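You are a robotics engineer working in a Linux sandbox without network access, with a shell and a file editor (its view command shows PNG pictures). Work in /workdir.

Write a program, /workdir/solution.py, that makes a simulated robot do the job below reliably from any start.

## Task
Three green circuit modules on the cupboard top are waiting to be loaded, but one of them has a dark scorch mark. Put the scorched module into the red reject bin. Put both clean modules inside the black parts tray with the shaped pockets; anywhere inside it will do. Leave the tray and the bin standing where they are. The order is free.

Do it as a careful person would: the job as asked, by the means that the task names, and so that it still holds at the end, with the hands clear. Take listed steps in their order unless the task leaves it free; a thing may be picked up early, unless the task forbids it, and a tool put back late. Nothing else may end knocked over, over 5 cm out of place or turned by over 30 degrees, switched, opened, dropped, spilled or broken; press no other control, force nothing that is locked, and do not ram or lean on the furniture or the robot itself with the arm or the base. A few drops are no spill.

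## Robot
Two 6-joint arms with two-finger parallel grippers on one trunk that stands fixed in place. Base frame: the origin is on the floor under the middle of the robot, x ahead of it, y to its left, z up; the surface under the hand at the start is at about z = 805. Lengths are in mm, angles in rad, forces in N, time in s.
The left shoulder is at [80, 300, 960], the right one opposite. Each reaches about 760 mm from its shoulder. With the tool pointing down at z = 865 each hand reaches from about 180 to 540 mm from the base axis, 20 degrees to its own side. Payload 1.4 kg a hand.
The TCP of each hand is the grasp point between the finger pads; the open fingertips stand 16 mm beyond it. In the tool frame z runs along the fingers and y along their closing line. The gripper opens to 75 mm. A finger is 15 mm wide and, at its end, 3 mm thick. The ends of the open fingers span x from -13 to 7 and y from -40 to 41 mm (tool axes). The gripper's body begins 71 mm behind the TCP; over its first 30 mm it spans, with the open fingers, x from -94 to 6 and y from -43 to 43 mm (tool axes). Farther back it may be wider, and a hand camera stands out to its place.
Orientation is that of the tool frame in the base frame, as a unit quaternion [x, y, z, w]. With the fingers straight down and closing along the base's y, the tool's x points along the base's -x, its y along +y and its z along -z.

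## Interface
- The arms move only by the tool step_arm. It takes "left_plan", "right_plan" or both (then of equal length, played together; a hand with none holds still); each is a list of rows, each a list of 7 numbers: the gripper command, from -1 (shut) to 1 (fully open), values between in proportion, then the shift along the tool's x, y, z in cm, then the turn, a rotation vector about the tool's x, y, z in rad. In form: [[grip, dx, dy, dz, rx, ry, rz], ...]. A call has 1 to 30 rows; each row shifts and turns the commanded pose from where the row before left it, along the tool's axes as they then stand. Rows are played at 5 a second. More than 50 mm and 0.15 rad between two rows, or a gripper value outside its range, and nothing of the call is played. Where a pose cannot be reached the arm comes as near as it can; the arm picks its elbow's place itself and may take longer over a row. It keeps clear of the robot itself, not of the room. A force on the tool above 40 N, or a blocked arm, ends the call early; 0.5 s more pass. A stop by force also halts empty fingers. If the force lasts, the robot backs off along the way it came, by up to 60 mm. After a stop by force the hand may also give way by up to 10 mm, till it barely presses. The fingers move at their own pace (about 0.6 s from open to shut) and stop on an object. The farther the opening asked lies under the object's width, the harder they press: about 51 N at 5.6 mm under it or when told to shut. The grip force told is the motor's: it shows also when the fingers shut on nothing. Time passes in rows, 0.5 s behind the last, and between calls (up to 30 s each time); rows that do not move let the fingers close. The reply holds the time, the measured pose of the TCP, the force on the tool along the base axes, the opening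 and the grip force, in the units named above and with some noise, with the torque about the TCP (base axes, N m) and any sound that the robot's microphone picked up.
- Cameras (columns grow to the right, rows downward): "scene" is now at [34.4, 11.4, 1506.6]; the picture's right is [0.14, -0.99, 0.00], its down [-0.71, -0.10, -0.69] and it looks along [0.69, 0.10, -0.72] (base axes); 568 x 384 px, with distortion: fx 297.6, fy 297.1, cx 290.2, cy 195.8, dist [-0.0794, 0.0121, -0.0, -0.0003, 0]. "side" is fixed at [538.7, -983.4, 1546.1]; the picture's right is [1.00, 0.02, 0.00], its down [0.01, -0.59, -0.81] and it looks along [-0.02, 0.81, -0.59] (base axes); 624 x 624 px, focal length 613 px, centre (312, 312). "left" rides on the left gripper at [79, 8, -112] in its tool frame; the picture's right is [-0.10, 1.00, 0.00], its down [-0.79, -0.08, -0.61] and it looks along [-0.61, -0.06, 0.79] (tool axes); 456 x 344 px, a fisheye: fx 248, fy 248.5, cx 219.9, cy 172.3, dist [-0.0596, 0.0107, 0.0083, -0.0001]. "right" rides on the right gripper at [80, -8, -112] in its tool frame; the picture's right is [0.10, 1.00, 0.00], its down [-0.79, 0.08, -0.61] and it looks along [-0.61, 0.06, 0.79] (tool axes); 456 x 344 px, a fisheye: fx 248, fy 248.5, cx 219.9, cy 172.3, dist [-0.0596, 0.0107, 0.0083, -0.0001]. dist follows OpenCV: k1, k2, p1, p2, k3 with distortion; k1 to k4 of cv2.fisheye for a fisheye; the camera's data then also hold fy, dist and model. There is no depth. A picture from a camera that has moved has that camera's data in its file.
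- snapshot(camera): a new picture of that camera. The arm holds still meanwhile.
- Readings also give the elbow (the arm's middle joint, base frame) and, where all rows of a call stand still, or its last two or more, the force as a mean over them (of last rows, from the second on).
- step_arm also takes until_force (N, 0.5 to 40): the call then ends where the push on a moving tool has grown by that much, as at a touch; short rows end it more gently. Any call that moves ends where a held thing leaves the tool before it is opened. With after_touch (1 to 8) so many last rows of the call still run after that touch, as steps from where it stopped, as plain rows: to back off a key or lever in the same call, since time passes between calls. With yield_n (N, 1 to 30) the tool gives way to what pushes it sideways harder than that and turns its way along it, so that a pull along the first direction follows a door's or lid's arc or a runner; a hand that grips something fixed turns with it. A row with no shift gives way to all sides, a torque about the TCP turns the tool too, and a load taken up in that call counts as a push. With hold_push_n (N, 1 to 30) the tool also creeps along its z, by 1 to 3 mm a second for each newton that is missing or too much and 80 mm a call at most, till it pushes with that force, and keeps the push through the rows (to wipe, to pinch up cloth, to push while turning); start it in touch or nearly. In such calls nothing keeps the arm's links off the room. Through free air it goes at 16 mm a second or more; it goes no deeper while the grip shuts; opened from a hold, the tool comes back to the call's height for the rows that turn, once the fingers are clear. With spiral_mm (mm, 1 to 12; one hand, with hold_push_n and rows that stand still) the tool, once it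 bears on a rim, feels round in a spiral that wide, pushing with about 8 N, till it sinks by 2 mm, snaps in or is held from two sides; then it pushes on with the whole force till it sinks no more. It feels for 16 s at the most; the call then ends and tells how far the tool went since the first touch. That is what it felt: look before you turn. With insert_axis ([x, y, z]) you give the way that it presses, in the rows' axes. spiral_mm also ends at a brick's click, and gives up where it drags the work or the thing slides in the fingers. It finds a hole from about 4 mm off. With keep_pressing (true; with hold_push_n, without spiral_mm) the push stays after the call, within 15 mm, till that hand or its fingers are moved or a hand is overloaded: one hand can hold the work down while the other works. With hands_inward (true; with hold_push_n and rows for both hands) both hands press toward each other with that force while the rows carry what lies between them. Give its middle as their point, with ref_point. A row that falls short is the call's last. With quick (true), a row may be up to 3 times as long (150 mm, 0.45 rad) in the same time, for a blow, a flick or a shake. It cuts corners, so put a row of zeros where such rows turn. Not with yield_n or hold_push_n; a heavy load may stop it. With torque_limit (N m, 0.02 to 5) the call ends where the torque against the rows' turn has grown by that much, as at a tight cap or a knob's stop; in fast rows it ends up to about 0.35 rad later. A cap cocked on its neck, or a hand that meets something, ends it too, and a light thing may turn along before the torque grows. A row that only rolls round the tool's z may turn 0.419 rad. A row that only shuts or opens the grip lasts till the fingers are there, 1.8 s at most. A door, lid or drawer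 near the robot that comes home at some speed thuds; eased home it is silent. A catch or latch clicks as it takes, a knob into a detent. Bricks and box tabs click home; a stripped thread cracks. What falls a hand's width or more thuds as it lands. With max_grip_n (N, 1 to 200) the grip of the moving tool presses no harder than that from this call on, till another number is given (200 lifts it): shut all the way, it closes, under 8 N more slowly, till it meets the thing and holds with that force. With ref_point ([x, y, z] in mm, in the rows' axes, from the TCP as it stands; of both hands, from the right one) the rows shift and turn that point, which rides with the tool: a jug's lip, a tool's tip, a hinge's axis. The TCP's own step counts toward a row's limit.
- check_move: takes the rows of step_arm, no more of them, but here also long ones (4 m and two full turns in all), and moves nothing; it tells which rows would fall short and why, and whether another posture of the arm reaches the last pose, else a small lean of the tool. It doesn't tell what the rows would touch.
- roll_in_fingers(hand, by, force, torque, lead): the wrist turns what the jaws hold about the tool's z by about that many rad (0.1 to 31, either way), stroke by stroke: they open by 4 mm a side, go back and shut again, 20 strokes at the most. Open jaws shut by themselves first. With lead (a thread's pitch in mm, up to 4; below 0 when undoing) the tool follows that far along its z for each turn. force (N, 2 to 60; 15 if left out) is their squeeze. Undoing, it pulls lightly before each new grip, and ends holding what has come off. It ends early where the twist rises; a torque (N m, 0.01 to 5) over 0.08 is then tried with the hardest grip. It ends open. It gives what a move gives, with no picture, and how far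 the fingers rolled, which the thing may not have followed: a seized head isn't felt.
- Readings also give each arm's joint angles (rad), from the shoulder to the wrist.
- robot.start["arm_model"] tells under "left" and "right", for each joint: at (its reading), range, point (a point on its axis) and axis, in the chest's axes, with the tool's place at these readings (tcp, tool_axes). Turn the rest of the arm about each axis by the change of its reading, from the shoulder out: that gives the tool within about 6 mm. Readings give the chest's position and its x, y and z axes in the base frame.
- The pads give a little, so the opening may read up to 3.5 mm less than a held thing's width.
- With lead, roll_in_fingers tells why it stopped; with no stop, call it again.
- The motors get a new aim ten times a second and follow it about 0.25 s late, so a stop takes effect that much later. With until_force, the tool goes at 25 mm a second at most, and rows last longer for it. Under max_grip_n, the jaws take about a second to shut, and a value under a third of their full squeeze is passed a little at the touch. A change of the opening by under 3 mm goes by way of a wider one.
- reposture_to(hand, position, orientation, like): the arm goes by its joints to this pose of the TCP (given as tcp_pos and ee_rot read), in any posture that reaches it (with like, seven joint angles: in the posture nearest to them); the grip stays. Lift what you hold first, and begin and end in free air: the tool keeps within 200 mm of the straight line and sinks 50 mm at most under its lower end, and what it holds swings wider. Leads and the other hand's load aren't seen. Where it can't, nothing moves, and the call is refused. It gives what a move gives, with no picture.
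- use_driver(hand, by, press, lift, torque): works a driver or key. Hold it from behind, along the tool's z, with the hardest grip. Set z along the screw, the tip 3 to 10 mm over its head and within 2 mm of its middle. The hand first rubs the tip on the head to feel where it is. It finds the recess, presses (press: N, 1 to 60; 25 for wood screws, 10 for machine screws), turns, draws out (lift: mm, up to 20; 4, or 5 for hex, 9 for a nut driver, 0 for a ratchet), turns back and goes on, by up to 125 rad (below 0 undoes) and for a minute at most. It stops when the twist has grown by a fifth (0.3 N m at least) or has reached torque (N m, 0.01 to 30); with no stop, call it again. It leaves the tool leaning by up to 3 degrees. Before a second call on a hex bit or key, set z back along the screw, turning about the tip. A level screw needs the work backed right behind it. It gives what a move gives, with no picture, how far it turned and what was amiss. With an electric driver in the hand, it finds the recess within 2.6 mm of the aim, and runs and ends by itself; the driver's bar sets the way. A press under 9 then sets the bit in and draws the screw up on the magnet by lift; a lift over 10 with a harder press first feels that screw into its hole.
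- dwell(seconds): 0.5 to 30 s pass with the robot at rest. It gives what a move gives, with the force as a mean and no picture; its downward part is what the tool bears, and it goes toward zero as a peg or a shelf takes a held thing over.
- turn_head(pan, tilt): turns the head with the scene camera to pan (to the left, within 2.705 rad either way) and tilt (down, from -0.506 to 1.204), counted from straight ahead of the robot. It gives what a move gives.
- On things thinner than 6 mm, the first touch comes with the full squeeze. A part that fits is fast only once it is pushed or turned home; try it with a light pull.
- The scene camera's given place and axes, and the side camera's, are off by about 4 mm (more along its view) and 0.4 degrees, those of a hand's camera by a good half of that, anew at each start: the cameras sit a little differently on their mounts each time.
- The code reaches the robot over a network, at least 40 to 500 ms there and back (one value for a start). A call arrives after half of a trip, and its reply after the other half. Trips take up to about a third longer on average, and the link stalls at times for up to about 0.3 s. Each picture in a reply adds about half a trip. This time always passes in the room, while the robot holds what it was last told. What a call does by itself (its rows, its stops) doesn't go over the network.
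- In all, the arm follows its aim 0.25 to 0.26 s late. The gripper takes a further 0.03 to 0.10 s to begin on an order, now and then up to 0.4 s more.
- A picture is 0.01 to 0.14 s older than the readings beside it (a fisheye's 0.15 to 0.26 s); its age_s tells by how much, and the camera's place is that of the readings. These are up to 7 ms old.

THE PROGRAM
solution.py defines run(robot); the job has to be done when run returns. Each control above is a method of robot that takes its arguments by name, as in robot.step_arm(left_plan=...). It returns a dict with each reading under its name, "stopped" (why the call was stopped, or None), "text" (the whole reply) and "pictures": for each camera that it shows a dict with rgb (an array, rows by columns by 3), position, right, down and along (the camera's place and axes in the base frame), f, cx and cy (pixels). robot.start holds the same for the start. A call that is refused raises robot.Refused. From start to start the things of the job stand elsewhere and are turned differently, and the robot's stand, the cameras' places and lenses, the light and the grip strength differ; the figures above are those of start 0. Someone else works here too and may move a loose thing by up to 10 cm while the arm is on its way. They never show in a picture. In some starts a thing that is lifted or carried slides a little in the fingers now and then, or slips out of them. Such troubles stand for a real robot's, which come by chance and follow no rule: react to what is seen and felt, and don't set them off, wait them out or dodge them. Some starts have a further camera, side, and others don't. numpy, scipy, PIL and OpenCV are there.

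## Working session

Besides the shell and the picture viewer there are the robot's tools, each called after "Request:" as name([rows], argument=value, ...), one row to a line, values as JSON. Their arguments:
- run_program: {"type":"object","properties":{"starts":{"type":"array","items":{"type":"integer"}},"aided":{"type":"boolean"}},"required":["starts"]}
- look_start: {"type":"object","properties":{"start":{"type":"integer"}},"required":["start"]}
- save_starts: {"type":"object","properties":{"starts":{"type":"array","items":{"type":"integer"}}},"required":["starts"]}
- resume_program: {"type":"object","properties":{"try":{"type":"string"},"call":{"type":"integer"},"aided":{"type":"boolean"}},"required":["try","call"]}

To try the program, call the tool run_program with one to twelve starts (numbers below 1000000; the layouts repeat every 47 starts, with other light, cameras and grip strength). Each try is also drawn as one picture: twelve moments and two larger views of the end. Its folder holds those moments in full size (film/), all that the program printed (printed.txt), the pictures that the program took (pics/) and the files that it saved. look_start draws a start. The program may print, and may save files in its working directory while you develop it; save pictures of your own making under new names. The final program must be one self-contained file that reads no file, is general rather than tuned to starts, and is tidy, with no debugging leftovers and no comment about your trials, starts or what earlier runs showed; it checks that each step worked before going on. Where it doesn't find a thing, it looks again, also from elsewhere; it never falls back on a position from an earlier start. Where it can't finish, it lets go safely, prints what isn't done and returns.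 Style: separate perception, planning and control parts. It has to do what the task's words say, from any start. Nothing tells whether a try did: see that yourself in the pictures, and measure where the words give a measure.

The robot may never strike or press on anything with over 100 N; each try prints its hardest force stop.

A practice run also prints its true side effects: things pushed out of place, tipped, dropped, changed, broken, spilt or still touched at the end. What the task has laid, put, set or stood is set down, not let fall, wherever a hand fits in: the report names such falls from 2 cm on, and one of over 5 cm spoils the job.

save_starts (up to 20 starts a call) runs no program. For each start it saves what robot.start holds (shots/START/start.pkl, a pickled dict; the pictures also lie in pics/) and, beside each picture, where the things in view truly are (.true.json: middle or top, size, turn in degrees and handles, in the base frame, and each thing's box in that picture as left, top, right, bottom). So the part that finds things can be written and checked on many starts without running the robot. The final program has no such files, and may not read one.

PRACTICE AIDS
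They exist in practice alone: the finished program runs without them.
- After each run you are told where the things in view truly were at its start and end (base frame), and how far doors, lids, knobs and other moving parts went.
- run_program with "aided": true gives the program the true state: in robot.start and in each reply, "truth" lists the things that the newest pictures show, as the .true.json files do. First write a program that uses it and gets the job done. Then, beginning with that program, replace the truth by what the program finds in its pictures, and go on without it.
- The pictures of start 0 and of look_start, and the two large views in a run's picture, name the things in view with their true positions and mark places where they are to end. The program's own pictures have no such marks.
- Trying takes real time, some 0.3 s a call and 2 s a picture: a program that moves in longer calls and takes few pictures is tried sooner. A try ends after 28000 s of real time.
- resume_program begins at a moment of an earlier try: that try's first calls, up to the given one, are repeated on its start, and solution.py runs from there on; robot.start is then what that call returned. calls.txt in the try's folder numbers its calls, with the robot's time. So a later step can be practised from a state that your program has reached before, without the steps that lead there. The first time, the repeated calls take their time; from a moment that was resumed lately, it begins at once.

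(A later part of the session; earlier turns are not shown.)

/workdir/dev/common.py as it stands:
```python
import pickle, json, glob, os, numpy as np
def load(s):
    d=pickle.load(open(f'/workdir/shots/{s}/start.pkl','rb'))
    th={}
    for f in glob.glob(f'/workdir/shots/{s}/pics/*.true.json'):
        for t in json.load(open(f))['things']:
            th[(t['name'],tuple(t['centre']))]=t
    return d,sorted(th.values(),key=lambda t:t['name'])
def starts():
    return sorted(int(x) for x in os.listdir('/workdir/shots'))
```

View /workdir/view/scenes.png

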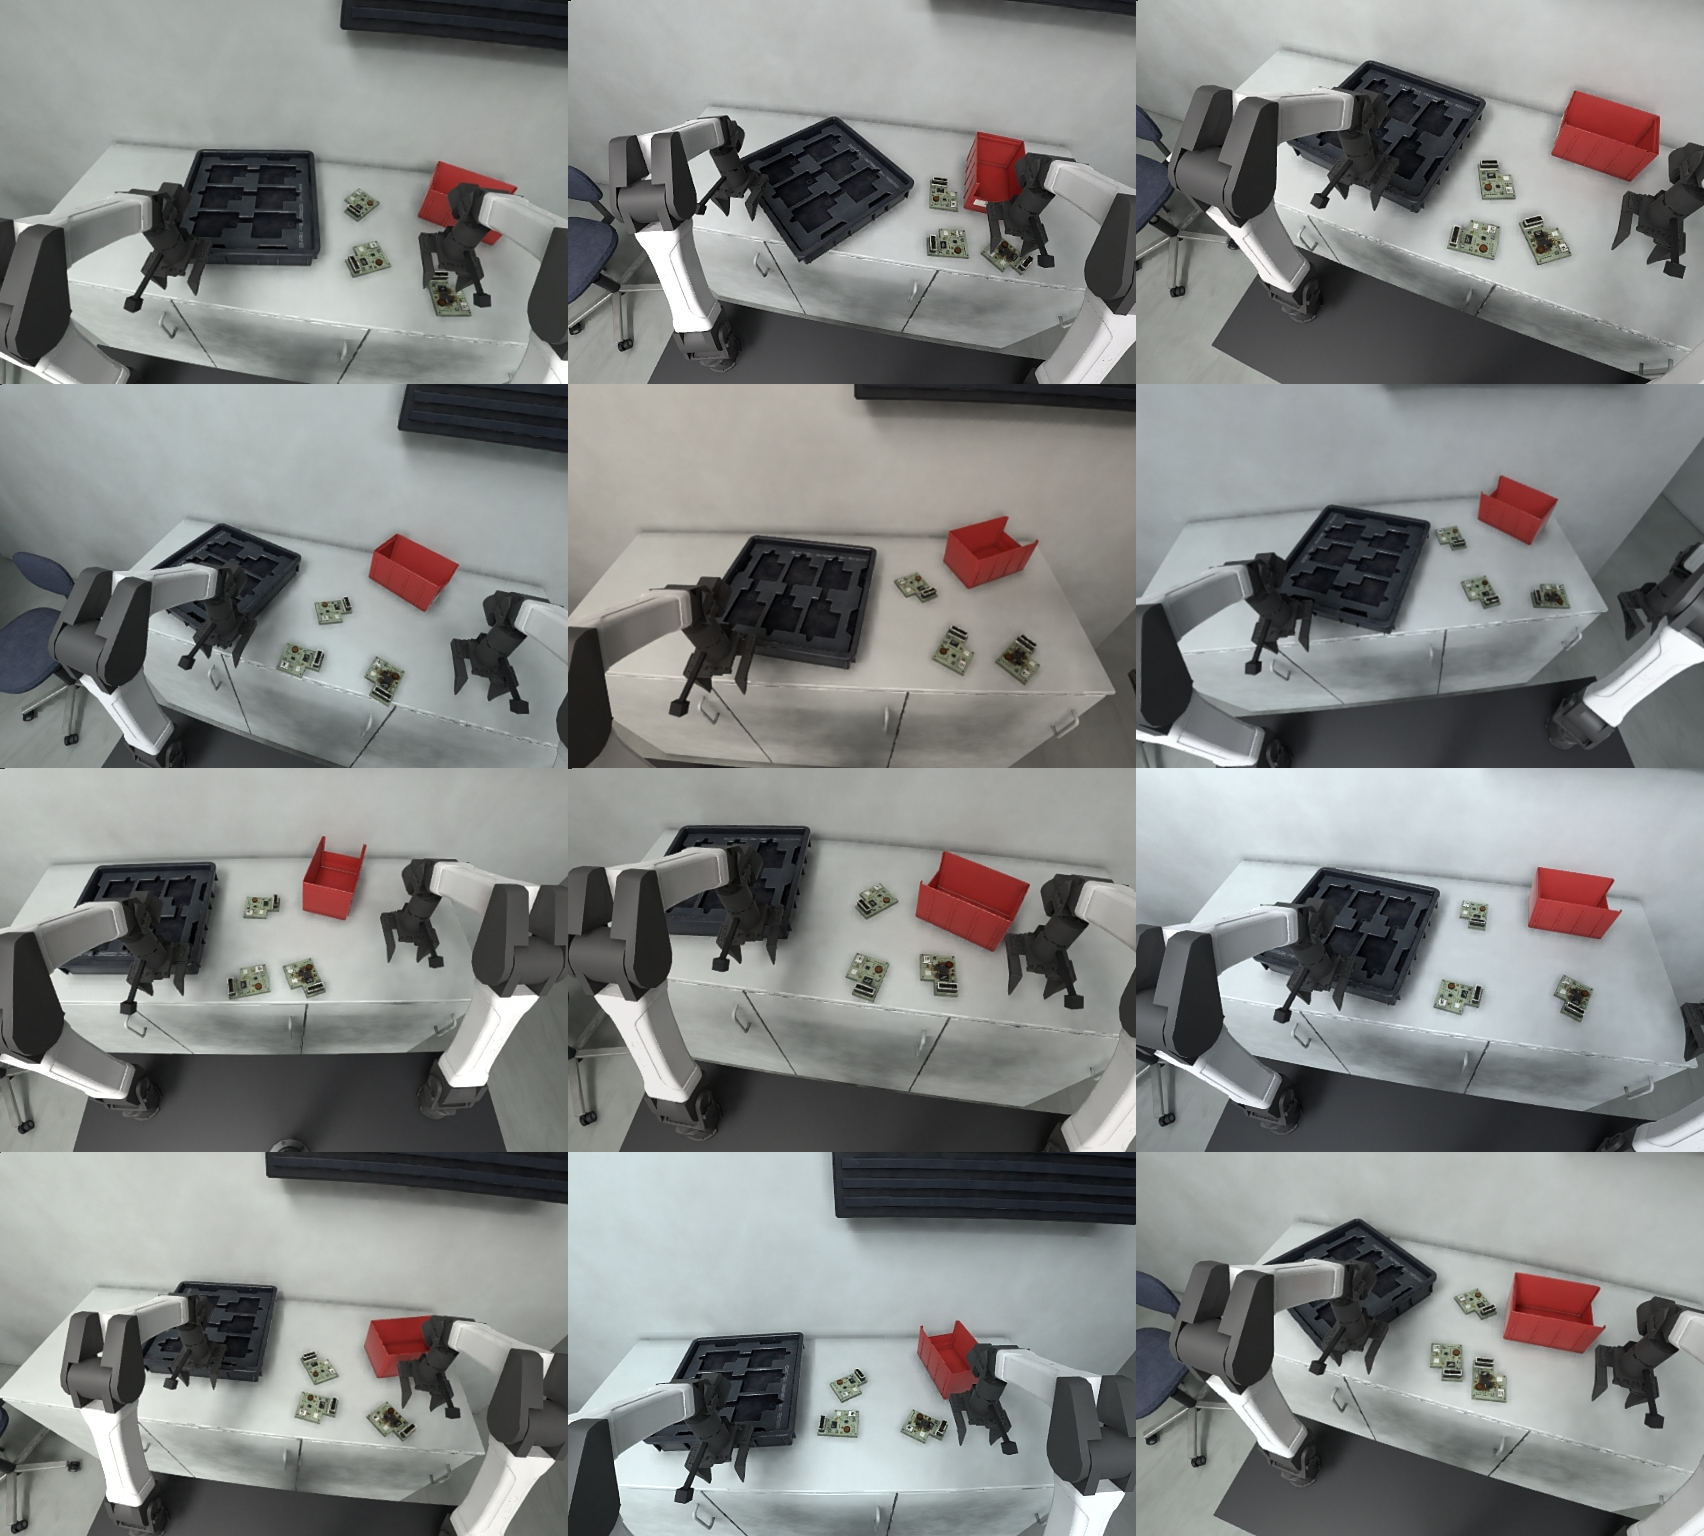

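View /workdir/view/rights.png

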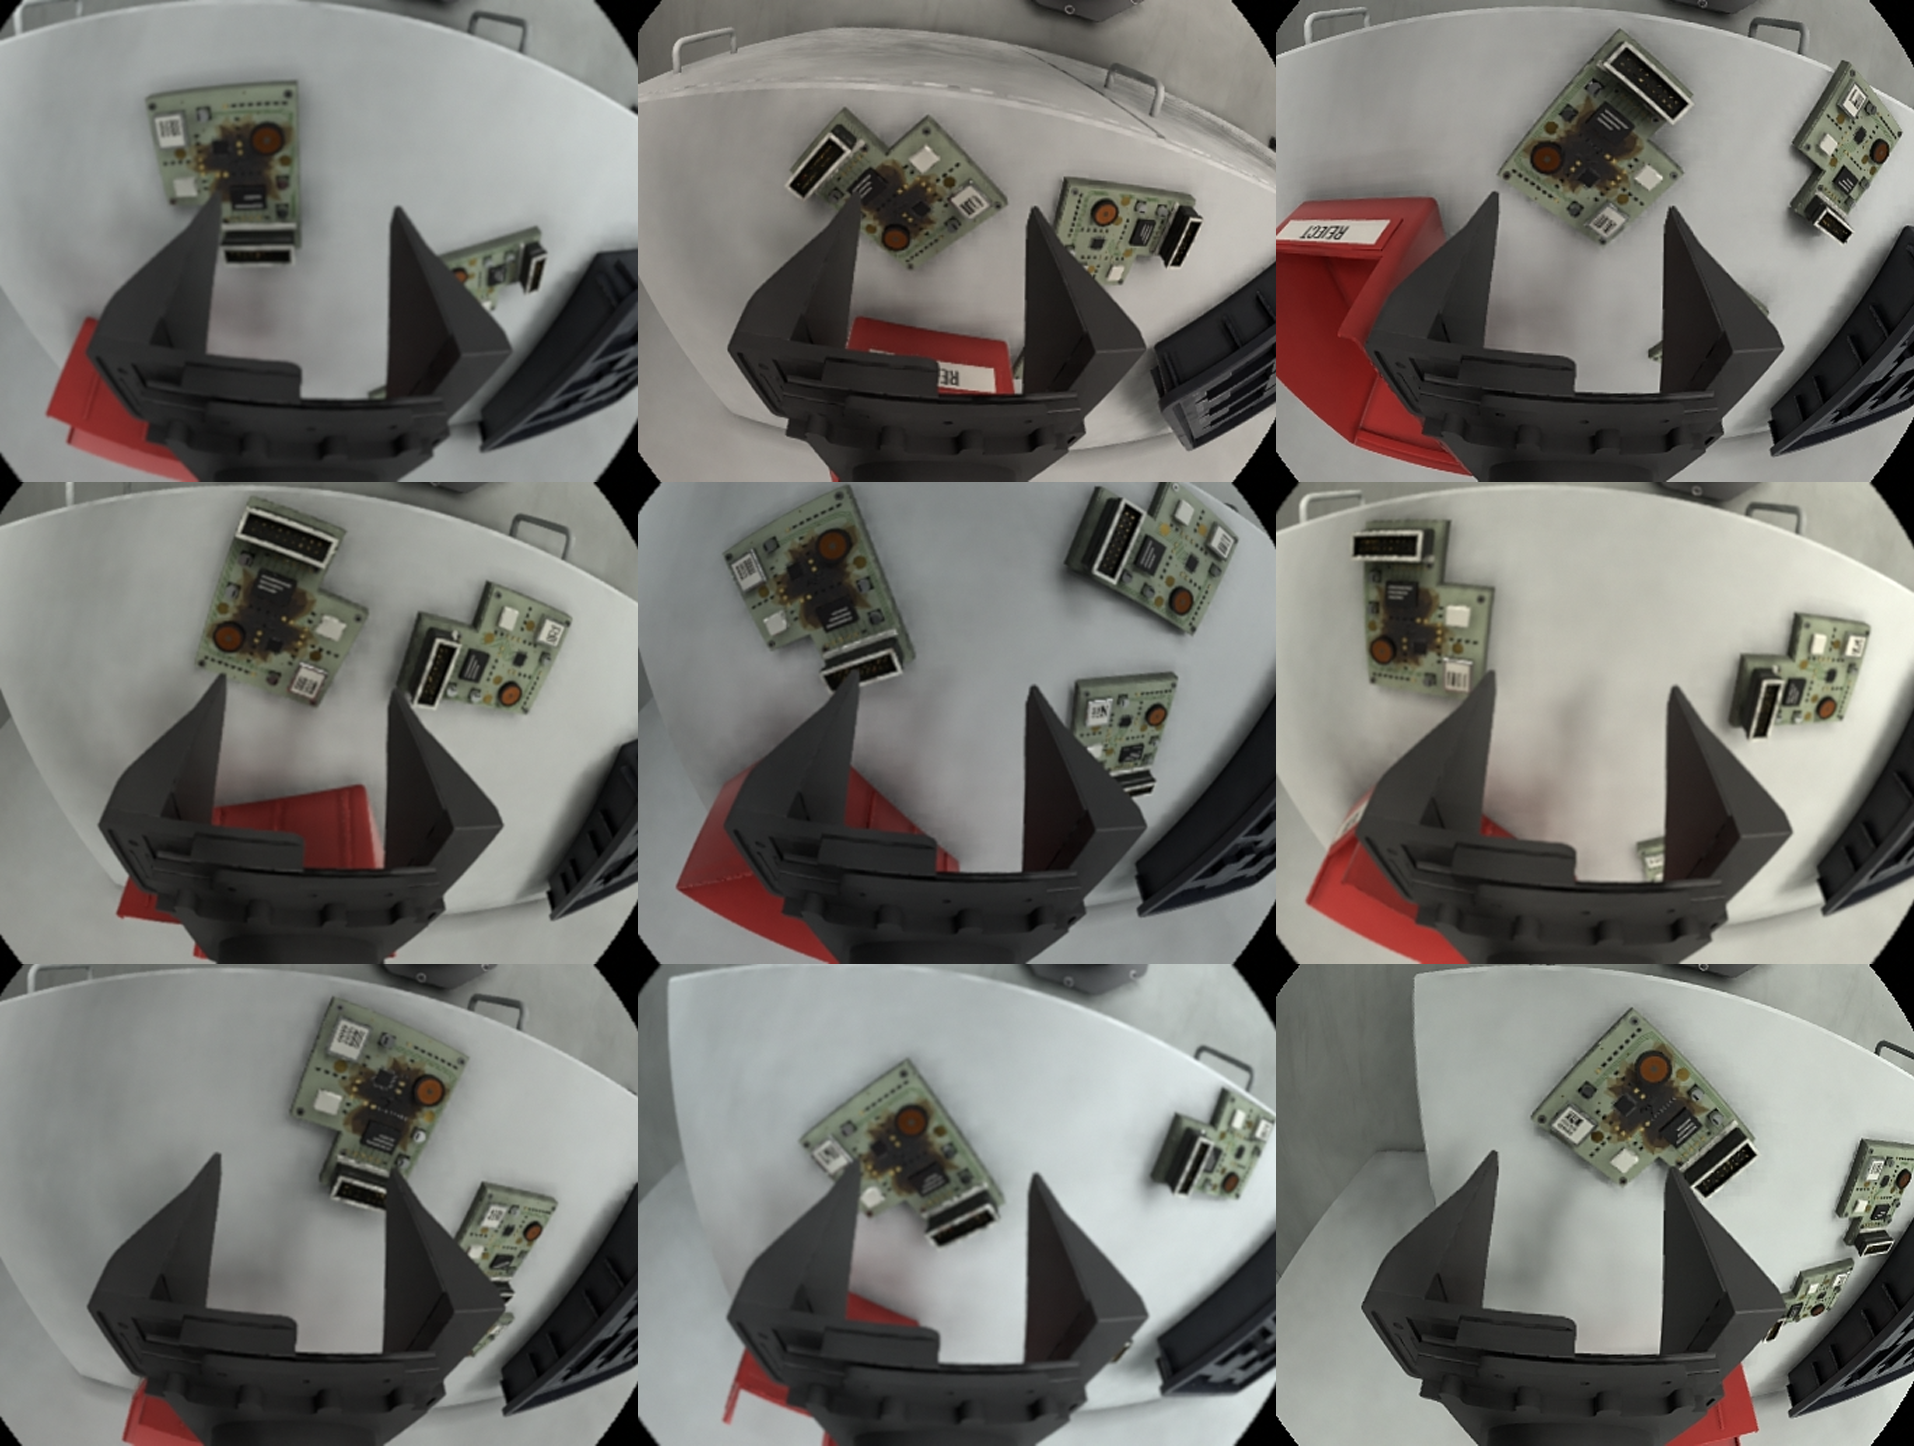

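```bash
cd /workdir/dev; cat > kin.py <<'E'
import numpy as np
from scipy.spatial.transform import Rotation as Rot
def pose(R,p):
    T=np.eye(4);T[:3,:3]=R;T[:3,3]=p;return T
def fk(m,q,chest=(0,0,960)):
    T=np.eye(4); pts=[]; axs=[]
    for a,p,q0,qq in zip(m['axis'],m['point'],m['at'],q):
        a=np.array(a);p=np.array(p)
        pts.append(T[:3,:3]@p+T[:3,3]+chest); axs.append(T[:3,:3]@a)
        if not a.any(): continue
        R=Rot.from_rotvec(a/np.linalg.norm(a)*(qq-q0)).as_matrix()
        T=T@pose(R,p-R@p)
    T=T@pose(np.array(m['tool_axes']).T,m['tcp']);T[:3,3]+=chest
    return T,np.array(pts),np.array(axs)
E
python3 -c "
from common import *
from kin import *
np.set_printoptions(precision=3,suppress=True)
for s in [0,5,18]:
  d,th=load(s)
  for h in ['left','right']:
    m=d['arm_model'][h]
    T,p,a=fk(m,[0,0,0,0,0,np.pi/2,0])
    print(s,h);print(T[:3]);print(np.hstack([p,a]))
"
```

```text
0 left
[[   1.       0.       0.      63.89 ]
 [  -0.       1.      -0.     299.983]
 [   0.       0.       1.    1709.314]]
[[  60.     300.     919.1      0.       0.      -1.   ]
 [  80.     300.008  960.       0.       1.       0.   ]
 [  80.     300.008  960.       0.       0.       0.   ]
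 [  79.937  300.    1224.017    0.       1.       0.   ]
 [  19.95   299.995 1469.033    0.       1.      -0.   ]
 [ -19.596  300.011 1543.035   -1.       0.      -0.   ]
 [  19.957  299.99  1578.343   -0.       0.      -1.   ]]
0 right
[[   1.      -0.       0.      64.053]
 [   0.       1.      -0.    -299.983]
 [  -0.      -0.       1.    1709.301]]
[[  60.    -300.     919.1      0.       0.       1.   ]
 [  80.    -299.984  960.      -0.       1.       0.   ]
 [  80.    -299.984  960.       0.       0.       0.   ]
 [  80.027 -299.985 1224.04    -0.       1.       0.   ]
 [  20.097 -300.002 1469.006   -0.       1.       0.   ]
 [ -19.482 -299.966 1542.952    1.       0.      -0.   ]
 [  20.092 -300.04  1578.31     0.      -0.       1.   ]]
5 left
[[   1.       0.       0.      64.122]
 [  -0.       1.      -0.     300.046]
 [  -0.      -0.       1.    1709.338]]
[[  60.     300.     919.1      0.       0.      -1.   ]
 [  80.     299.984  960.       0.       1.       0.   ]
 [  80.     299.984  960.       0.       0.       0.   ]
 [  80.008  299.939 1223.994    0.       1.      -0.   ]
 [  20.029  299.949 1469.041    0.       1.      -0.   ]
 [ -19.491  300.024 1543.038   -1.       0.       0.   ]
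 [  20.096  299.971 1578.342   -0.       0.      -1.   ]]
5 right
[[   1.       0.       0.      64.   ]
 [  -0.       1.       0.    -300.013]
 [  -0.      -0.       1.    1709.292]]
[[  60.    -300.     919.1      0.       0.       1.   ]
 [  79.983 -299.959  960.       0.       1.       0.   ]
 [  79.983 -299.959  960.       0.       0.       0.   ]
 [  80.04  -299.993 1224.001    0.       1.      -0.   ]
 [  20.033 -299.993 1468.962    0.       1.      -0.   ]
 [ -19.444 -300.058 1542.969    1.      -0.      -0.   ]
 [  20.065 -300.027 1578.263    0.       0.       1.   ]]
18 left
[[   1.       0.      -0.      63.984]
 [  -0.       1.      -0.     299.986]
 [   0.       0.       1.    1709.273]]
[[  60.     300.     919.1      0.       0.      -1.   ]
 [  80.042  299.951  960.       0.       1.       0.   ]
 [  80.042  299.951  960.       0.       0.       0.   ]
 [  79.987  299.945 1223.979    0.       1.      -0.   ]
 [  19.979  299.971 1469.001    0.       1.       0.   ]
 [ -19.465  300.033 1542.939   -1.       0.      -0.   ]
 [  19.985  300.056 1578.303    0.       0.      -1.   ]]
18 right
[[   1.       0.       0.      64.134]
 [   0.       1.       0.    -300.006]
 [  -0.      -0.       1.    1709.424]]
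[[  60.    -300.     919.1      0.       0.       1.   ]
 [  80.    -299.965  960.      -0.       1.       0.   ]
 [  80.    -299.965  960.       0.       0.       0.   ]
 [  79.984 -299.928 1224.002   -0.       1.      -0.   ]
 [  20.005 -300.011 1469.077   -0.       1.      -0.   ]
 [ -19.457 -299.945 1543.113    1.       0.      -0.   ]
 [  20.054 -300.03  1578.38     0.       0.       1.   ]]
```

```bash
cd /workdir/dev; python3 -c "
from common import *
import cv2
ims=[]
for s in [3,4,18,33]:
    d,th=load(s)
    ims.append(cv2.resize(d['pictures']['side']['rgb'],None,fx=1.3,fy=1.3,interpolation=cv2.INTER_CUBIC))
    print({k:v for k,v in d['pictures']['side'].items() if k!='rgb'})
rows=[np.hstack(ims[i*2:i*2+2]) for i in range(2)]
cv2.imwrite('../view/sides.png',np.vstack(rows)[:,:,::-1])
from scipy.spatial.transform import Rotation as Rot
np.set_printoptions(precision=2,suppress=True,linewidth=200)
for s in starts()[:14]:
    d,th=load(s)
    for h in ['right','left']:
        p=d['pictures'][h];R=Rot.from_quat(d[h+'_ee_rot']).as_matrix()
        print(s,h,R.T@(p['position']-d[h+'_tcp_pos']),R.T@p['along'],R.T@p['right'],p['f'],p['cx'],p['cy'],p['rgb'].shape, d['pictures']['scene']['position'])
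"
```

```text
{'position': array([ 185.4, -391.9, 1875.6]), 'right': array([ 0.7525, -0.6586,  0.    ]), 'down': array([-0.5483, -0.6264, -0.5542]), 'along': array([ 0.365 ,  0.417 , -0.8324]), 'f': 553.1, 'cx': 312.0, 'cy': 312.0, 'age_s': 0.099}
{'position': array([ 374.9, -721.7, 1887.2]), 'right': array([ 0.9086, -0.4176,  0.    ]), 'down': array([-0.3411, -0.7422, -0.5769]), 'along': array([ 0.2409,  0.5242, -0.8168]), 'f': 626.4, 'cx': 312.0, 'cy': 312.0, 'age_s': 0.04}
{'position': array([ 729.3, -769.6, 1576. ]), 'right': array([0.8903, 0.4555, 0.    ]), 'down': array([ 0.3062, -0.5985, -0.7403]), 'along': array([-0.3372,  0.659 , -0.6723]), 'f': 593.3, 'cx': 312.0, 'cy': 312.0, 'age_s': 0.03}
{'position': array([ 408.6, 1008.7, 1550.7]), 'right': array([-0.9929, -0.1186,  0.    ]), 'down': array([-0.0683,  0.5713, -0.8179]), 'along': array([ 0.097 , -0.8121, -0.5754]), 'f': 585.5, 'cx': 312.0, 'cy': 312.0, 'age_s': 0.058}
0 right [  80.14   -7.97 -112.66] [-0.61  0.06  0.79] [ 0.1  1.  -0. ] 248.0 219.9 172.3 (344, 456, 3) [  34.4   11.4 1506.6]
0 left [  79.34    7.34 -112.6 ] [-0.61 -0.06  0.79] [-0.1  1.   0. ] 248.0 219.9 172.3 (344, 456, 3) [  34.4   11.4 1506.6]
1 right [  79.15   -7.93 -112.67] [-0.61  0.06  0.79] [0.1 1.  0. ] 248.0 219.9 172.3 (344, 456, 3) [  29.2   13.5 1499.1]
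1 left [  79.49    7.88 -112.55] [-0.61 -0.06  0.79] [-0.1  1.  -0. ] 248.0 219.9 172.3 (344, 456, 3) [  29.2   13.5 1499.1]
2 right [  79.48   -8.7  -112.33] [-0.61  0.06  0.79] [0.1 1.  0. ] 248.0 219.9 172.3 (344, 456, 3) [  19.4   25.1 1491.4]
2 left [  79.43    7.89 -112.37] [-0.61 -0.06  0.79] [-0.1  1.   0. ] 248.0 219.9 172.3 (344, 456, 3) [  19.4   25.1 1491.4]
3 right [  80.32   -7.91 -112.4 ] [-0.61  0.06  0.79] [ 0.1  1.  -0. ] 248.0 219.9 172.3 (344, 456, 3) [  32.    25.1 1507.8]
3 left [  79.      7.65 -112.37] [-0.61 -0.06  0.79] [-0.1  1.   0. ] 248.0 219.9 172.3 (344, 456, 3) [  32.    25.1 1507.8]
4 right [  79.75   -8.56 -112.21] [-0.61  0.06  0.79] [ 0.1  1.  -0. ] 248.0 219.9 172.3 (344, 456, 3) [  35.7    3.5 1507.4]
4 left [  79.08    7.98 -112.32] [-0.61 -0.06  0.79] [-0.1  1.   0. ] 248.0 219.9 172.3 (344, 456, 3) [  35.7    3.5 1507.4]
5 right [  78.89   -7.33 -112.53] [-0.61  0.06  0.79] [ 0.1  1.  -0. ] 248.0 219.9 172.3 (344, 456, 3) [  27.9   -7.8 1496.5]
5 left [  79.74    7.41 -112.53] [-0.61 -0.06  0.79] [-0.1  1.  -0. ] 248.0 219.9 172.3 (344, 456, 3) [  27.9   -7.8 1496.5]
6 right [  79.71   -6.97 -112.44] [-0.61  0.06  0.79] [ 0.1  1.  -0. ] 248.0 219.9 172.3 (344, 456, 3) [  22.5   -0.2 1489.8]
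6 left [  79.51    7.1  -112.01] [-0.61 -0.06  0.79] [-0.1  1.  -0. ] 248.0 219.9 172.3 (344, 456, 3) [  22.5   -0.2 1489.8]
7 right [  80.11   -7.42 -112.83] [-0.61  0.06  0.79] [ 0.1  1.  -0. ] 248.0 219.9 172.3 (344, 456, 3) [  23.8   10.2 1492. ]
7 left [  79.04    7.47 -112.26] [-0.61 -0.06  0.79] [-0.1  1.   0. ] 248.0 219.9 172.3 (344, 456, 3) [  23.8   10.2 1492. ]
8 right [  78.5    -7.86 -112.59] [-0.61  0.06  0.79] [0.1 1.  0. ] 248.0 219.9 172.3 (344, 456, 3) [  26.2   12.1 1495.1]
8 left [  79.49    8.42 -112.28] [-0.61 -0.06  0.79] [-0.1  1.  -0. ] 248.0 219.9 172.3 (344, 456, 3) [  26.2   12.1 1495.1]
9 right [  80.14   -7.23 -112.48] [-0.61  0.06  0.79] [0.1 1.  0. ] 248.0 219.9 172.3 (344, 456, 3) [  32.     8.5 1502.1]
9 left [  79.36    7.94 -112.69] [-0.61 -0.06  0.79] [-0.1  1.   0. ] 248.0 219.9 172.3 (344, 456, 3) [  32.     8.5 1502.1]
10 right [  78.34   -7.9  -112.41] [-0.61  0.06  0.79] [0.1 1.  0. ] 248.0 219.9 172.3 (344, 456, 3) [  38.7   -0.2 1512.9]
10 left [  79.88    8.09 -112.33] [-0.61 -0.06  0.79] [-0.1  1.   0. ] 248.0 219.9 172.3 (344, 456, 3) [  38.7   -0.2 1512.9]
11 right [  79.1    -8.35 -112.54] [-0.61  0.06  0.79] [ 0.1  1.  -0. ] 248.0 219.9 172.3 (344, 456, 3) [  22.7   21.  1493.3]
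11 left [  79.72    8.33 -112.13] [-0.61 -0.06  0.79] [-0.1  1.   0. ] 248.0 219.9 172.3 (344, 456, 3) [  22.7   21.  1493.3]
12 right [  80.12   -7.18 -112.84] [-0.61  0.06  0.79] [ 0.1  1.  -0. ] 248.0 219.9 172.3 (344, 456, 3) [  24.2   21.8 1495.5]
12 left [  79.22    7.22 -112.53] [-0.61 -0.06  0.79] [-0.1  1.  -0. ] 248.0 219.9 172.3 (344, 456, 3) [  24.2   21.8 1495.5]
13 right [  79.03   -8.63 -112.2 ] [-0.61  0.06  0.79] [0.1 1.  0. ] 248.0 219.9 172.3 (344, 456, 3) [  18.6   19.2 1488.6]
13 left [  79.33    8.5  -112.55] [-0.61 -0.06  0.79] [-0.1  1.   0. ] 248.0 219.9 172.3 (344, 456, 3) [  18.6   19.2 1488.6]
```

View /workdir/view/sides.png

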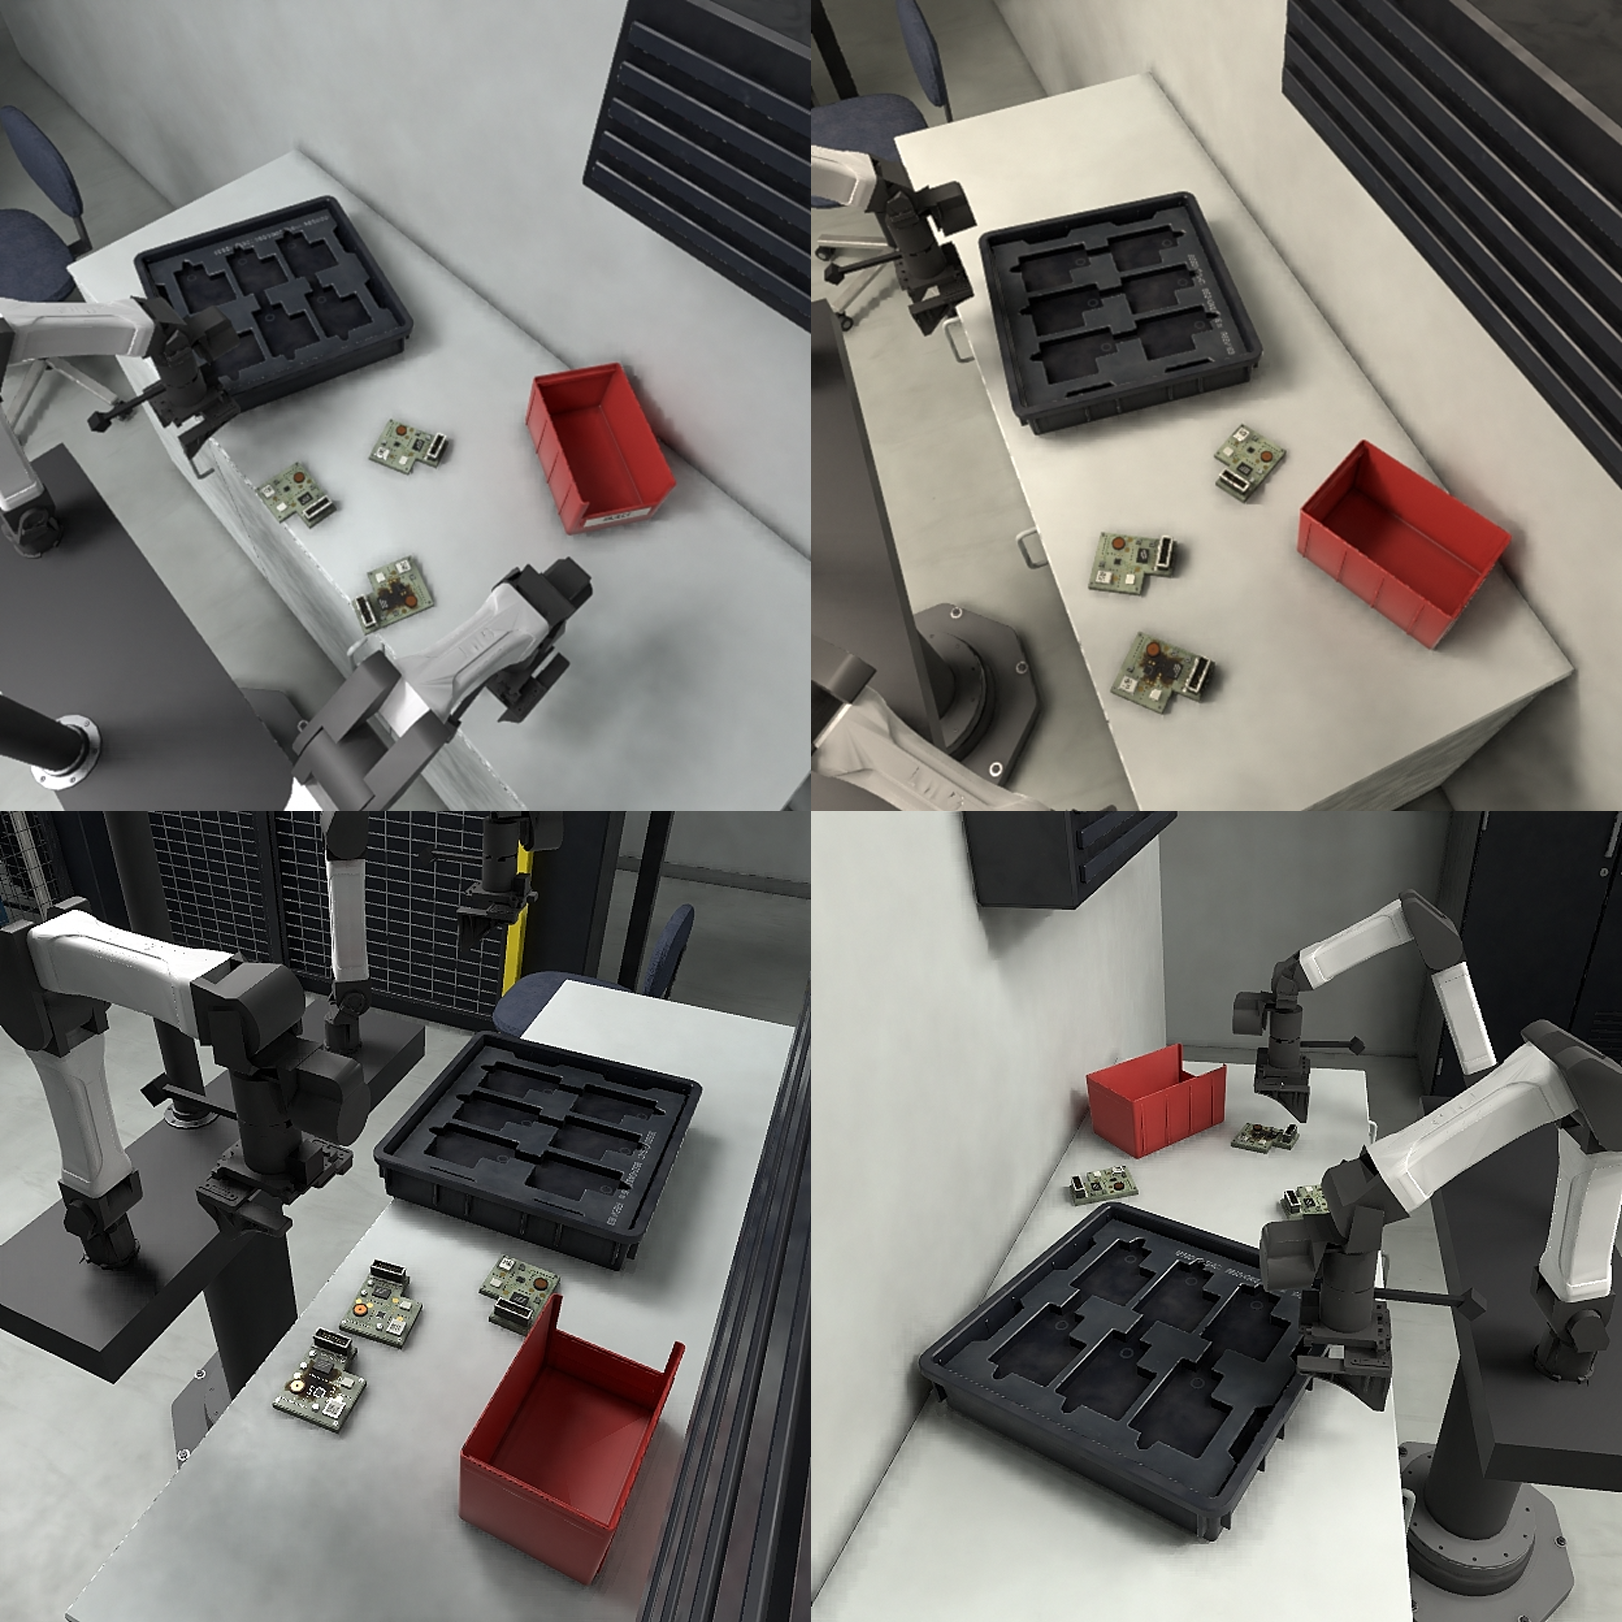

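```bash
cd /workdir/dev; cat > base.py <<'E'
import numpy as np, pickle, cv2
from scipy.spatial.transform import Rotation as Rot
np.set_printoptions(precision=2,suppress=True,linewidth=200)
def pose(R,p):
    T=np.eye(4);T[:3,:3]=R;T[:3,3]=p;return T
def rv(v): return Rot.from_rotvec(v).as_matrix()
def Rz(a): return rv([0,0,a])
def Ry(a): return rv([0,a,0])
def Rx(a): return rv([a,0,0])
SIDE={'left':1,'right':-1}
L2=np.hypot(60,245); B2=np.arctan2(60,245)
def ik(hand,T):
    R=T[...,:3,:3];p=T[...,:3,3]
    W=p-44*R[...,0]-166.3*R[...,2]-np.array([60,300*SIDE[hand],960])
    yaw=np.arctan2(W[...,1],W[...,0]); c,s=np.cos(yaw),np.sin(yaw)
    z=R[...,2]
    zr=z[...,0]*c+z[...,1]*s; zt=-z[...,0]*s+z[...,1]*c
    pitch=np.arctan2(zr,z[...,2])%(2*np.pi)
    q5=-np.arcsin(np.clip(zt,-1,1))
    a5=np.stack([np.cos(pitch)*c,np.cos(pitch)*s,-np.sin(pitch)],-1)
    q6=np.arctan2(-(a5*R[...,1]).sum(-1),(a5*R[...,0]).sum(-1))
    r=np.hypot(W[...,0],W[...,1])-20-74*np.sin(pitch); h=W[...,2]-74*np.cos(pitch)
    D=np.hypot(r,h)
    e=np.arccos(np.clip((D*D-264**2-L2**2)/(2*264*L2),-1,1))
    q2=np.arctan2(r,h)-np.arctan2(L2*np.sin(e),264+L2*np.cos(e))
    q3=e+B2
    return np.stack([yaw,q2,q3,pitch-q2-q3,q5,q6],-1),D
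def fk(hand,q):
    T=pose(Rz(q[0]),[60,300*SIDE[hand],960])@pose(Ry(q[1]),[20,0,0])@pose(Ry(q[2]),[0,0,264])@pose(Ry(q[3]),[-60,0,245])@pose(Rx(q[4]),[0,0,74])@pose(Rz(q[5]),[0,0,0])@pose(np.eye(3),[44,0,166.3])
    return T
def joints(hand,r):
    q=np.array(r[hand+'_joint angles'])[[0,1,3,4,5,6]]; q[4]-=np.pi/2
    if hand=='left': q[[0,4,5]]*=-1
    return q
def meas(hand,r): return pose(Rot.from_quat(r[hand+'_ee_rot']).as_matrix(),r[hand+'_tcp_pos'])
def down(az=0,tilt=0,roll=0): return Rz(az)@Ry(np.pi-tilt)@Rz(roll)
def diff(A,B): return np.r_[B[:3,3]-A[:3,3],np.degrees(Rot.from_matrix(B[:3,:3]@A[:3,:3].T).as_rotvec())]
class Arm:
    def __init__(s,robot,hand,log):
        s.robot=robot;s.hand=hand;s.r=robot.start;s.cmd=meas(hand,s.r);s.grip=1;s.log=log
    def play(s,Ts,**kw):
        for i in range(0,len(Ts),30):
            rows=[]
            for T in Ts[i:i+30]:
                D=np.linalg.inv(s.cmd)@T
                rows.append([float(s.grip),*(D[:3,3]/10).tolist(),*Rot.from_matrix(D[:3,:3]).as_rotvec().tolist()]); s.cmd=T
            s.r=s.robot.step_arm(**{s.hand+'_plan':rows},**kw)
            print(s.hand,'t',s.r['time'],'cmd',s.cmd[:3,3],'err',diff(s.cmd,meas(s.hand,s.r)),'F',s.r[s.hand+'_contact_force'],'w',s.r[s.hand+'_width'],s.r['stopped'],list(s.r['pictures']))
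            s.log.append(('move',s.hand,s.cmd,s.r))
            if s.r['stopped']: break
        return s.r
    def line(s,T,step=30,hold=0,**kw):
        w=Rot.from_matrix(T[:3,:3]@s.cmd[:3,:3].T).as_rotvec();d=T[:3,3]-s.cmd[:3,3]
        n=int(max(1,np.ceil(np.linalg.norm(d)/step),np.ceil(np.linalg.norm(w)/0.13)))
        return s.play([pose(rv(w*k/n)@s.cmd[:3,:3],s.cmd[:3,3]+d*k/n) for k in range(1,n+1)]+[T]*hold,**kw)
    def jmove(s,q,**kw):
        q0=ik(s.hand,s.cmd)[0];q=np.array(q,float)
        for n in range(2,200):
            Ts=[s.cmd]+[fk(s.hand,q0+(q-q0)*k/n) for k in range(1,n+1)]
            D=np.array([diff(a,b) for a,b in zip(Ts,Ts[1:])])
            if np.linalg.norm(D[:,:3],axis=1).max()<40 and np.linalg.norm(D[:,3:],axis=1).max()<8: break
        return s.play(Ts[1:],**kw)
    def snap(s,*cams):
        for c in cams:
            r=s.robot.snapshot(camera=c); s.log.append(('snap',c,s.cmd,r))
        return r
E
python3 -c "
from base import *
from common import *
for s in [5,18,17]:
    d,th=load(s)
    for h in SIDE:
        print(joints(h,d),ik(h,meas(h,d)),diff(fk(h,joints(h,d)),meas(h,d)))
q=np.array([.3,.5,1.2,.4,.5,1.]);print(ik('left',fk('left',q)))
"
cat > e1.py <<'E'
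def run(robot):
    log=[]
    L=Arm(robot,'left',log);R=Arm(robot,'right',log)
    print(robot.start.get('truth'))
    try:
        for A in (L,R):
            T=A.cmd.copy();T[2,3]+=150;r=A.line(T)
        print(r['text']);print(r.keys())
        for i in range(3): R.line(R.cmd)
        L.jmove([1.2,-0.2,1.9,1.2,0,0]);R.jmove([-1.0,-0.2,1.9,1.2,0,0])
        r=robot.turn_head(pan=0.05,tilt=0.9);print(r['text'],list(r['pictures']))
        R.snap('scene','side')
        for p,az,t,roll in [((420,-140,900),0.45,0,0),((420,-140,900),0.45,0,1.5),((420,-140,900),0.45,0,-1.5),((420,-80,980),0.5,0,0),((360,20,890),0.8,0,0),((360,20,890),0.8,0,1.5),((360,20,890),0.8,0,-1.5),((500,0,890),0.6,0.4,0),((440,-40,950),0.6,0.2,0),((450,-30,890),0.6,0.7,0),((550,-230,1080),0.1,0.35,0)]:
            T=pose(down(az,t,roll),p);q,D=ik('right',T);print(q,D)
            R.jmove(q);R.line(T);R.snap('right','side')
        R.jmove([-1.0,-0.2,1.9,1.2,0,0])
        for p,az,t,roll in [((450,330,1060),0.1,0.2,0),((380,0,1000),-0.8,0.0,0),((360,20,890),-0.8,0,0),((360,20,890),-0.8,0,1.5),((360,20,890),-0.8,0,-1.5)]:
            T=pose(down(az,t,roll),p);q,D=ik('left',T);print(q,D)
            L.jmove(q);L.line(T);L.snap('left','side')
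    finally:
        pickle.dump(log,open('log.pkl','wb'))
E
cat base.py e1.py > ../solution.py
```

```text
[-0.    0.14  2.06  0.94 -0.01  0.  ] (array([-0.  ,  0.14,  2.06,  0.94, -0.  ,  0.  ]), np.float64(316.12943169379923)) [-0.58 -0.26 -0.13 -0.07  0.09 -0.12]
[-0.95  0.46  1.65  1.03  0.01 -0.94] (array([-0.95,  0.46,  1.65,  1.03,  0.01, -0.94]), np.float64(392.799409074668)) [ 0.21  0.18  0.6  -0.05  0.02  0.11]
[ 0.63  0.02  1.58  1.53 -0.01  0.63] (array([ 0.63,  0.02,  1.58,  1.53, -0.01,  0.63]), np.float64(403.95074704924457)) [-0.12 -0.04  0.01  0.    0.04  0.11]
[-0.    0.08  1.52  1.53 -0.01 -0.  ] (array([-0.  ,  0.08,  1.52,  1.53, -0.01, -0.  ]), np.float64(413.5924129684793)) [ 0.32 -0.04 -0.27 -0.05  0.09  0.06]
[ 0.01  0.13  2.06  0.93 -0.01  0.01] (array([ 0.  ,  0.14,  2.06,  0.93, -0.01,  0.  ]), np.float64(317.2332298144273)) [-0.39 -0.37 -0.23 -0.07  0.15 -0.  ]
[-1.07  0.43  1.69  1.02  0.01 -1.06] (array([-1.07,  0.43,  1.69,  1.02,  0.01, -1.06]), np.float64(386.15575881363833)) [-0.1  -0.25 -0.07 -0.1  -0.06 -0.17]
(array([0.3, 0.5, 1.2, 0.4, 0.5, 1. ]), np.float64(457.9547983835785))
```

Request:
run_program(starts=[2], aided=true)

```text
start 2: the program ran to its end; ended at 152 s after 81 calls; force stops 0; side effects: none; picture: runs/003_start2/film.png
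truly, at the start (base frame, mm): scorched control module middle [404.0, -129.0, 820.0], turned -54.0 degrees; red reject bin middle [738.0, -220.0, 867.0], turned 177.0 degrees; control module middle [347.0, 31.0, 820.0], turned 6.0 degrees; high parts tray middle [566.0, 347.0, 847.0], turned -98.0 degrees; control module middle [526.0, 23.0, 820.0], turned -68.0 degrees
truly, at the end (base frame, mm): scorched control module middle [404.0, -129.0, 820.0], turned -54.0 degrees; red reject bin middle [738.0, -220.0, 867.0], turned 177.0 degrees; control module middle [347.0, 31.0, 820.0], turned 6.0 degrees; high parts tray middle [566.0, 347.0, 847.0], turned -98.0 degrees; control module middle [526.0, 23.0, 820.0], turned -68.0 degrees
F [-5.1, 0.0, -2.5] w 74.8 None []
right t 76.5 cmd [ 550. -230. 1080.] err [ -6.8    3.   -53.7    0.53  -2.8    7.88] F [-4.7, -0.7, -2.9] w 74.8 None []
right t 86.4 cmd [ 497.27 -313.3  1061.56] err [ -2.67  -2.9  -65.96   0.07   0.11   7.73] F [-0.8, 0.7, -1.6] w 74.8 None []
right t 93.3 cmd [ 462.42 -382.66 1067.59] err [  8.58  -6.84 -64.99   0.07  -0.38   7.83] F [6.9, -1.1, 2.6] w 74.8 None []
right t 100.3 cmd [ 412.52 -438.67 1066.81] err [ 16.08 -13.73 -65.81   0.33  -0.24   7.71] F [8.3, -2.4, 3.1] w 74.8 None []
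right t 107.3 cmd [ 352.45 -478.07 1058.86] err [ 20.25 -20.03 -65.56   0.37  -0.16   7.95] F [5.3, -1.3, 1.3] w 74.8 None []
right t 114.2 cmd [ 287.67 -499.3  1043.56] err [ 25.53 -30.2  -65.86   0.55  -0.6    7.97] F [-0.3, -0.8, -0.5] w 74.8 None []
right t 121.1 cmd [ 223.69 -502.55 1020.9 ] err [ 26.71 -38.45 -66.9    0.36  -0.74   7.92] F [5.3, -5.7, 2.5] w 74.8 None []
right t 125.9 cmd [ 185.9  -496.07 1002.82] err [ 26.   -44.13 -66.42   0.46  -0.72   7.73] F [3.9, -4.7, 1.8] w 74.8 None []
[ 0.08  0.59  0.7   1.65 -0.   -0.02] 502.84993746666703
left t 128.8 cmd [ 450.  330. 1060.] err [-49.1   87.7    2.5   -0.07  -1.24  14.05] F [-7.3, -2.1, -6.0] w 75.0 None []
left t 130.0 cmd [ 450.  330. 1060.] err [-49.1   87.6    2.6   -0.07  -1.24  14.05] F [-2.8, -0.4, -2.9] w 75.0 None []
[-0.76  1.03  0.24  1.88  0.    0.04] 540.8862515162118
left t 132.6 cmd [364.68  14.48 987.23] err [ 55.22 349.22  63.67  -3.7  -10.9   56.72] F [-0.5, 0.0, -1.0] w 75.0 None []
left t 133.8 cmd [ 380.    0. 1000.] err [ 41.4  364.    52.6   -3.64 -11.06  56.72] F [-3.3, -0.3, -3.2] w 75.0 None []
[-0.76  0.77  1.13  1.25  0.    0.04] 466.51268696772763
left t 136.8 cmd [360.  20. 890.] err [ 56.6  344.    43.3   -3.26 -10.18  56.75] F [4.6, 1.0, 1.3] w 75.0 None []
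left t 137.9 cmd [360.  20. 890.] err [ 56.5  344.1   43.3   -3.26 -10.18  56.75] F [4.5, 0.6, 0.0] w 75.0 None []
[-0.86  0.59  1.42  1.13 -0.    1.44] 428.92411275986353
left t 142.2 cmd [360.  20. 890.] err [ 57.1  345.2   43.2   -3.34 -10.41  57.37] F [0.8, 0.6, -0.3] w 75.0 None []
left t 143.4 cmd [360.  20. 890.] err [ 57.1  345.1   43.2   -3.34 -10.41  57.37] F [3.5, 1.5, 0.5] w 75.0 None []
[-0.65  0.6   1.39  1.14  0.   -1.35] 432.8276039214764
left t 149.8 cmd [360.  20. 890.] err [ 56.1  343.4   43.4   -2.84 -10.71  56.56] F [6.0, 0.3, -0.4] w 75.0 None []
left t 151.0 cmd [360.  20. 890.] err [ 56.   343.4   43.3   -2.84 -10.7   56.4 ] F [3.2, 0.7, 0.0] w 75.0 None []
```

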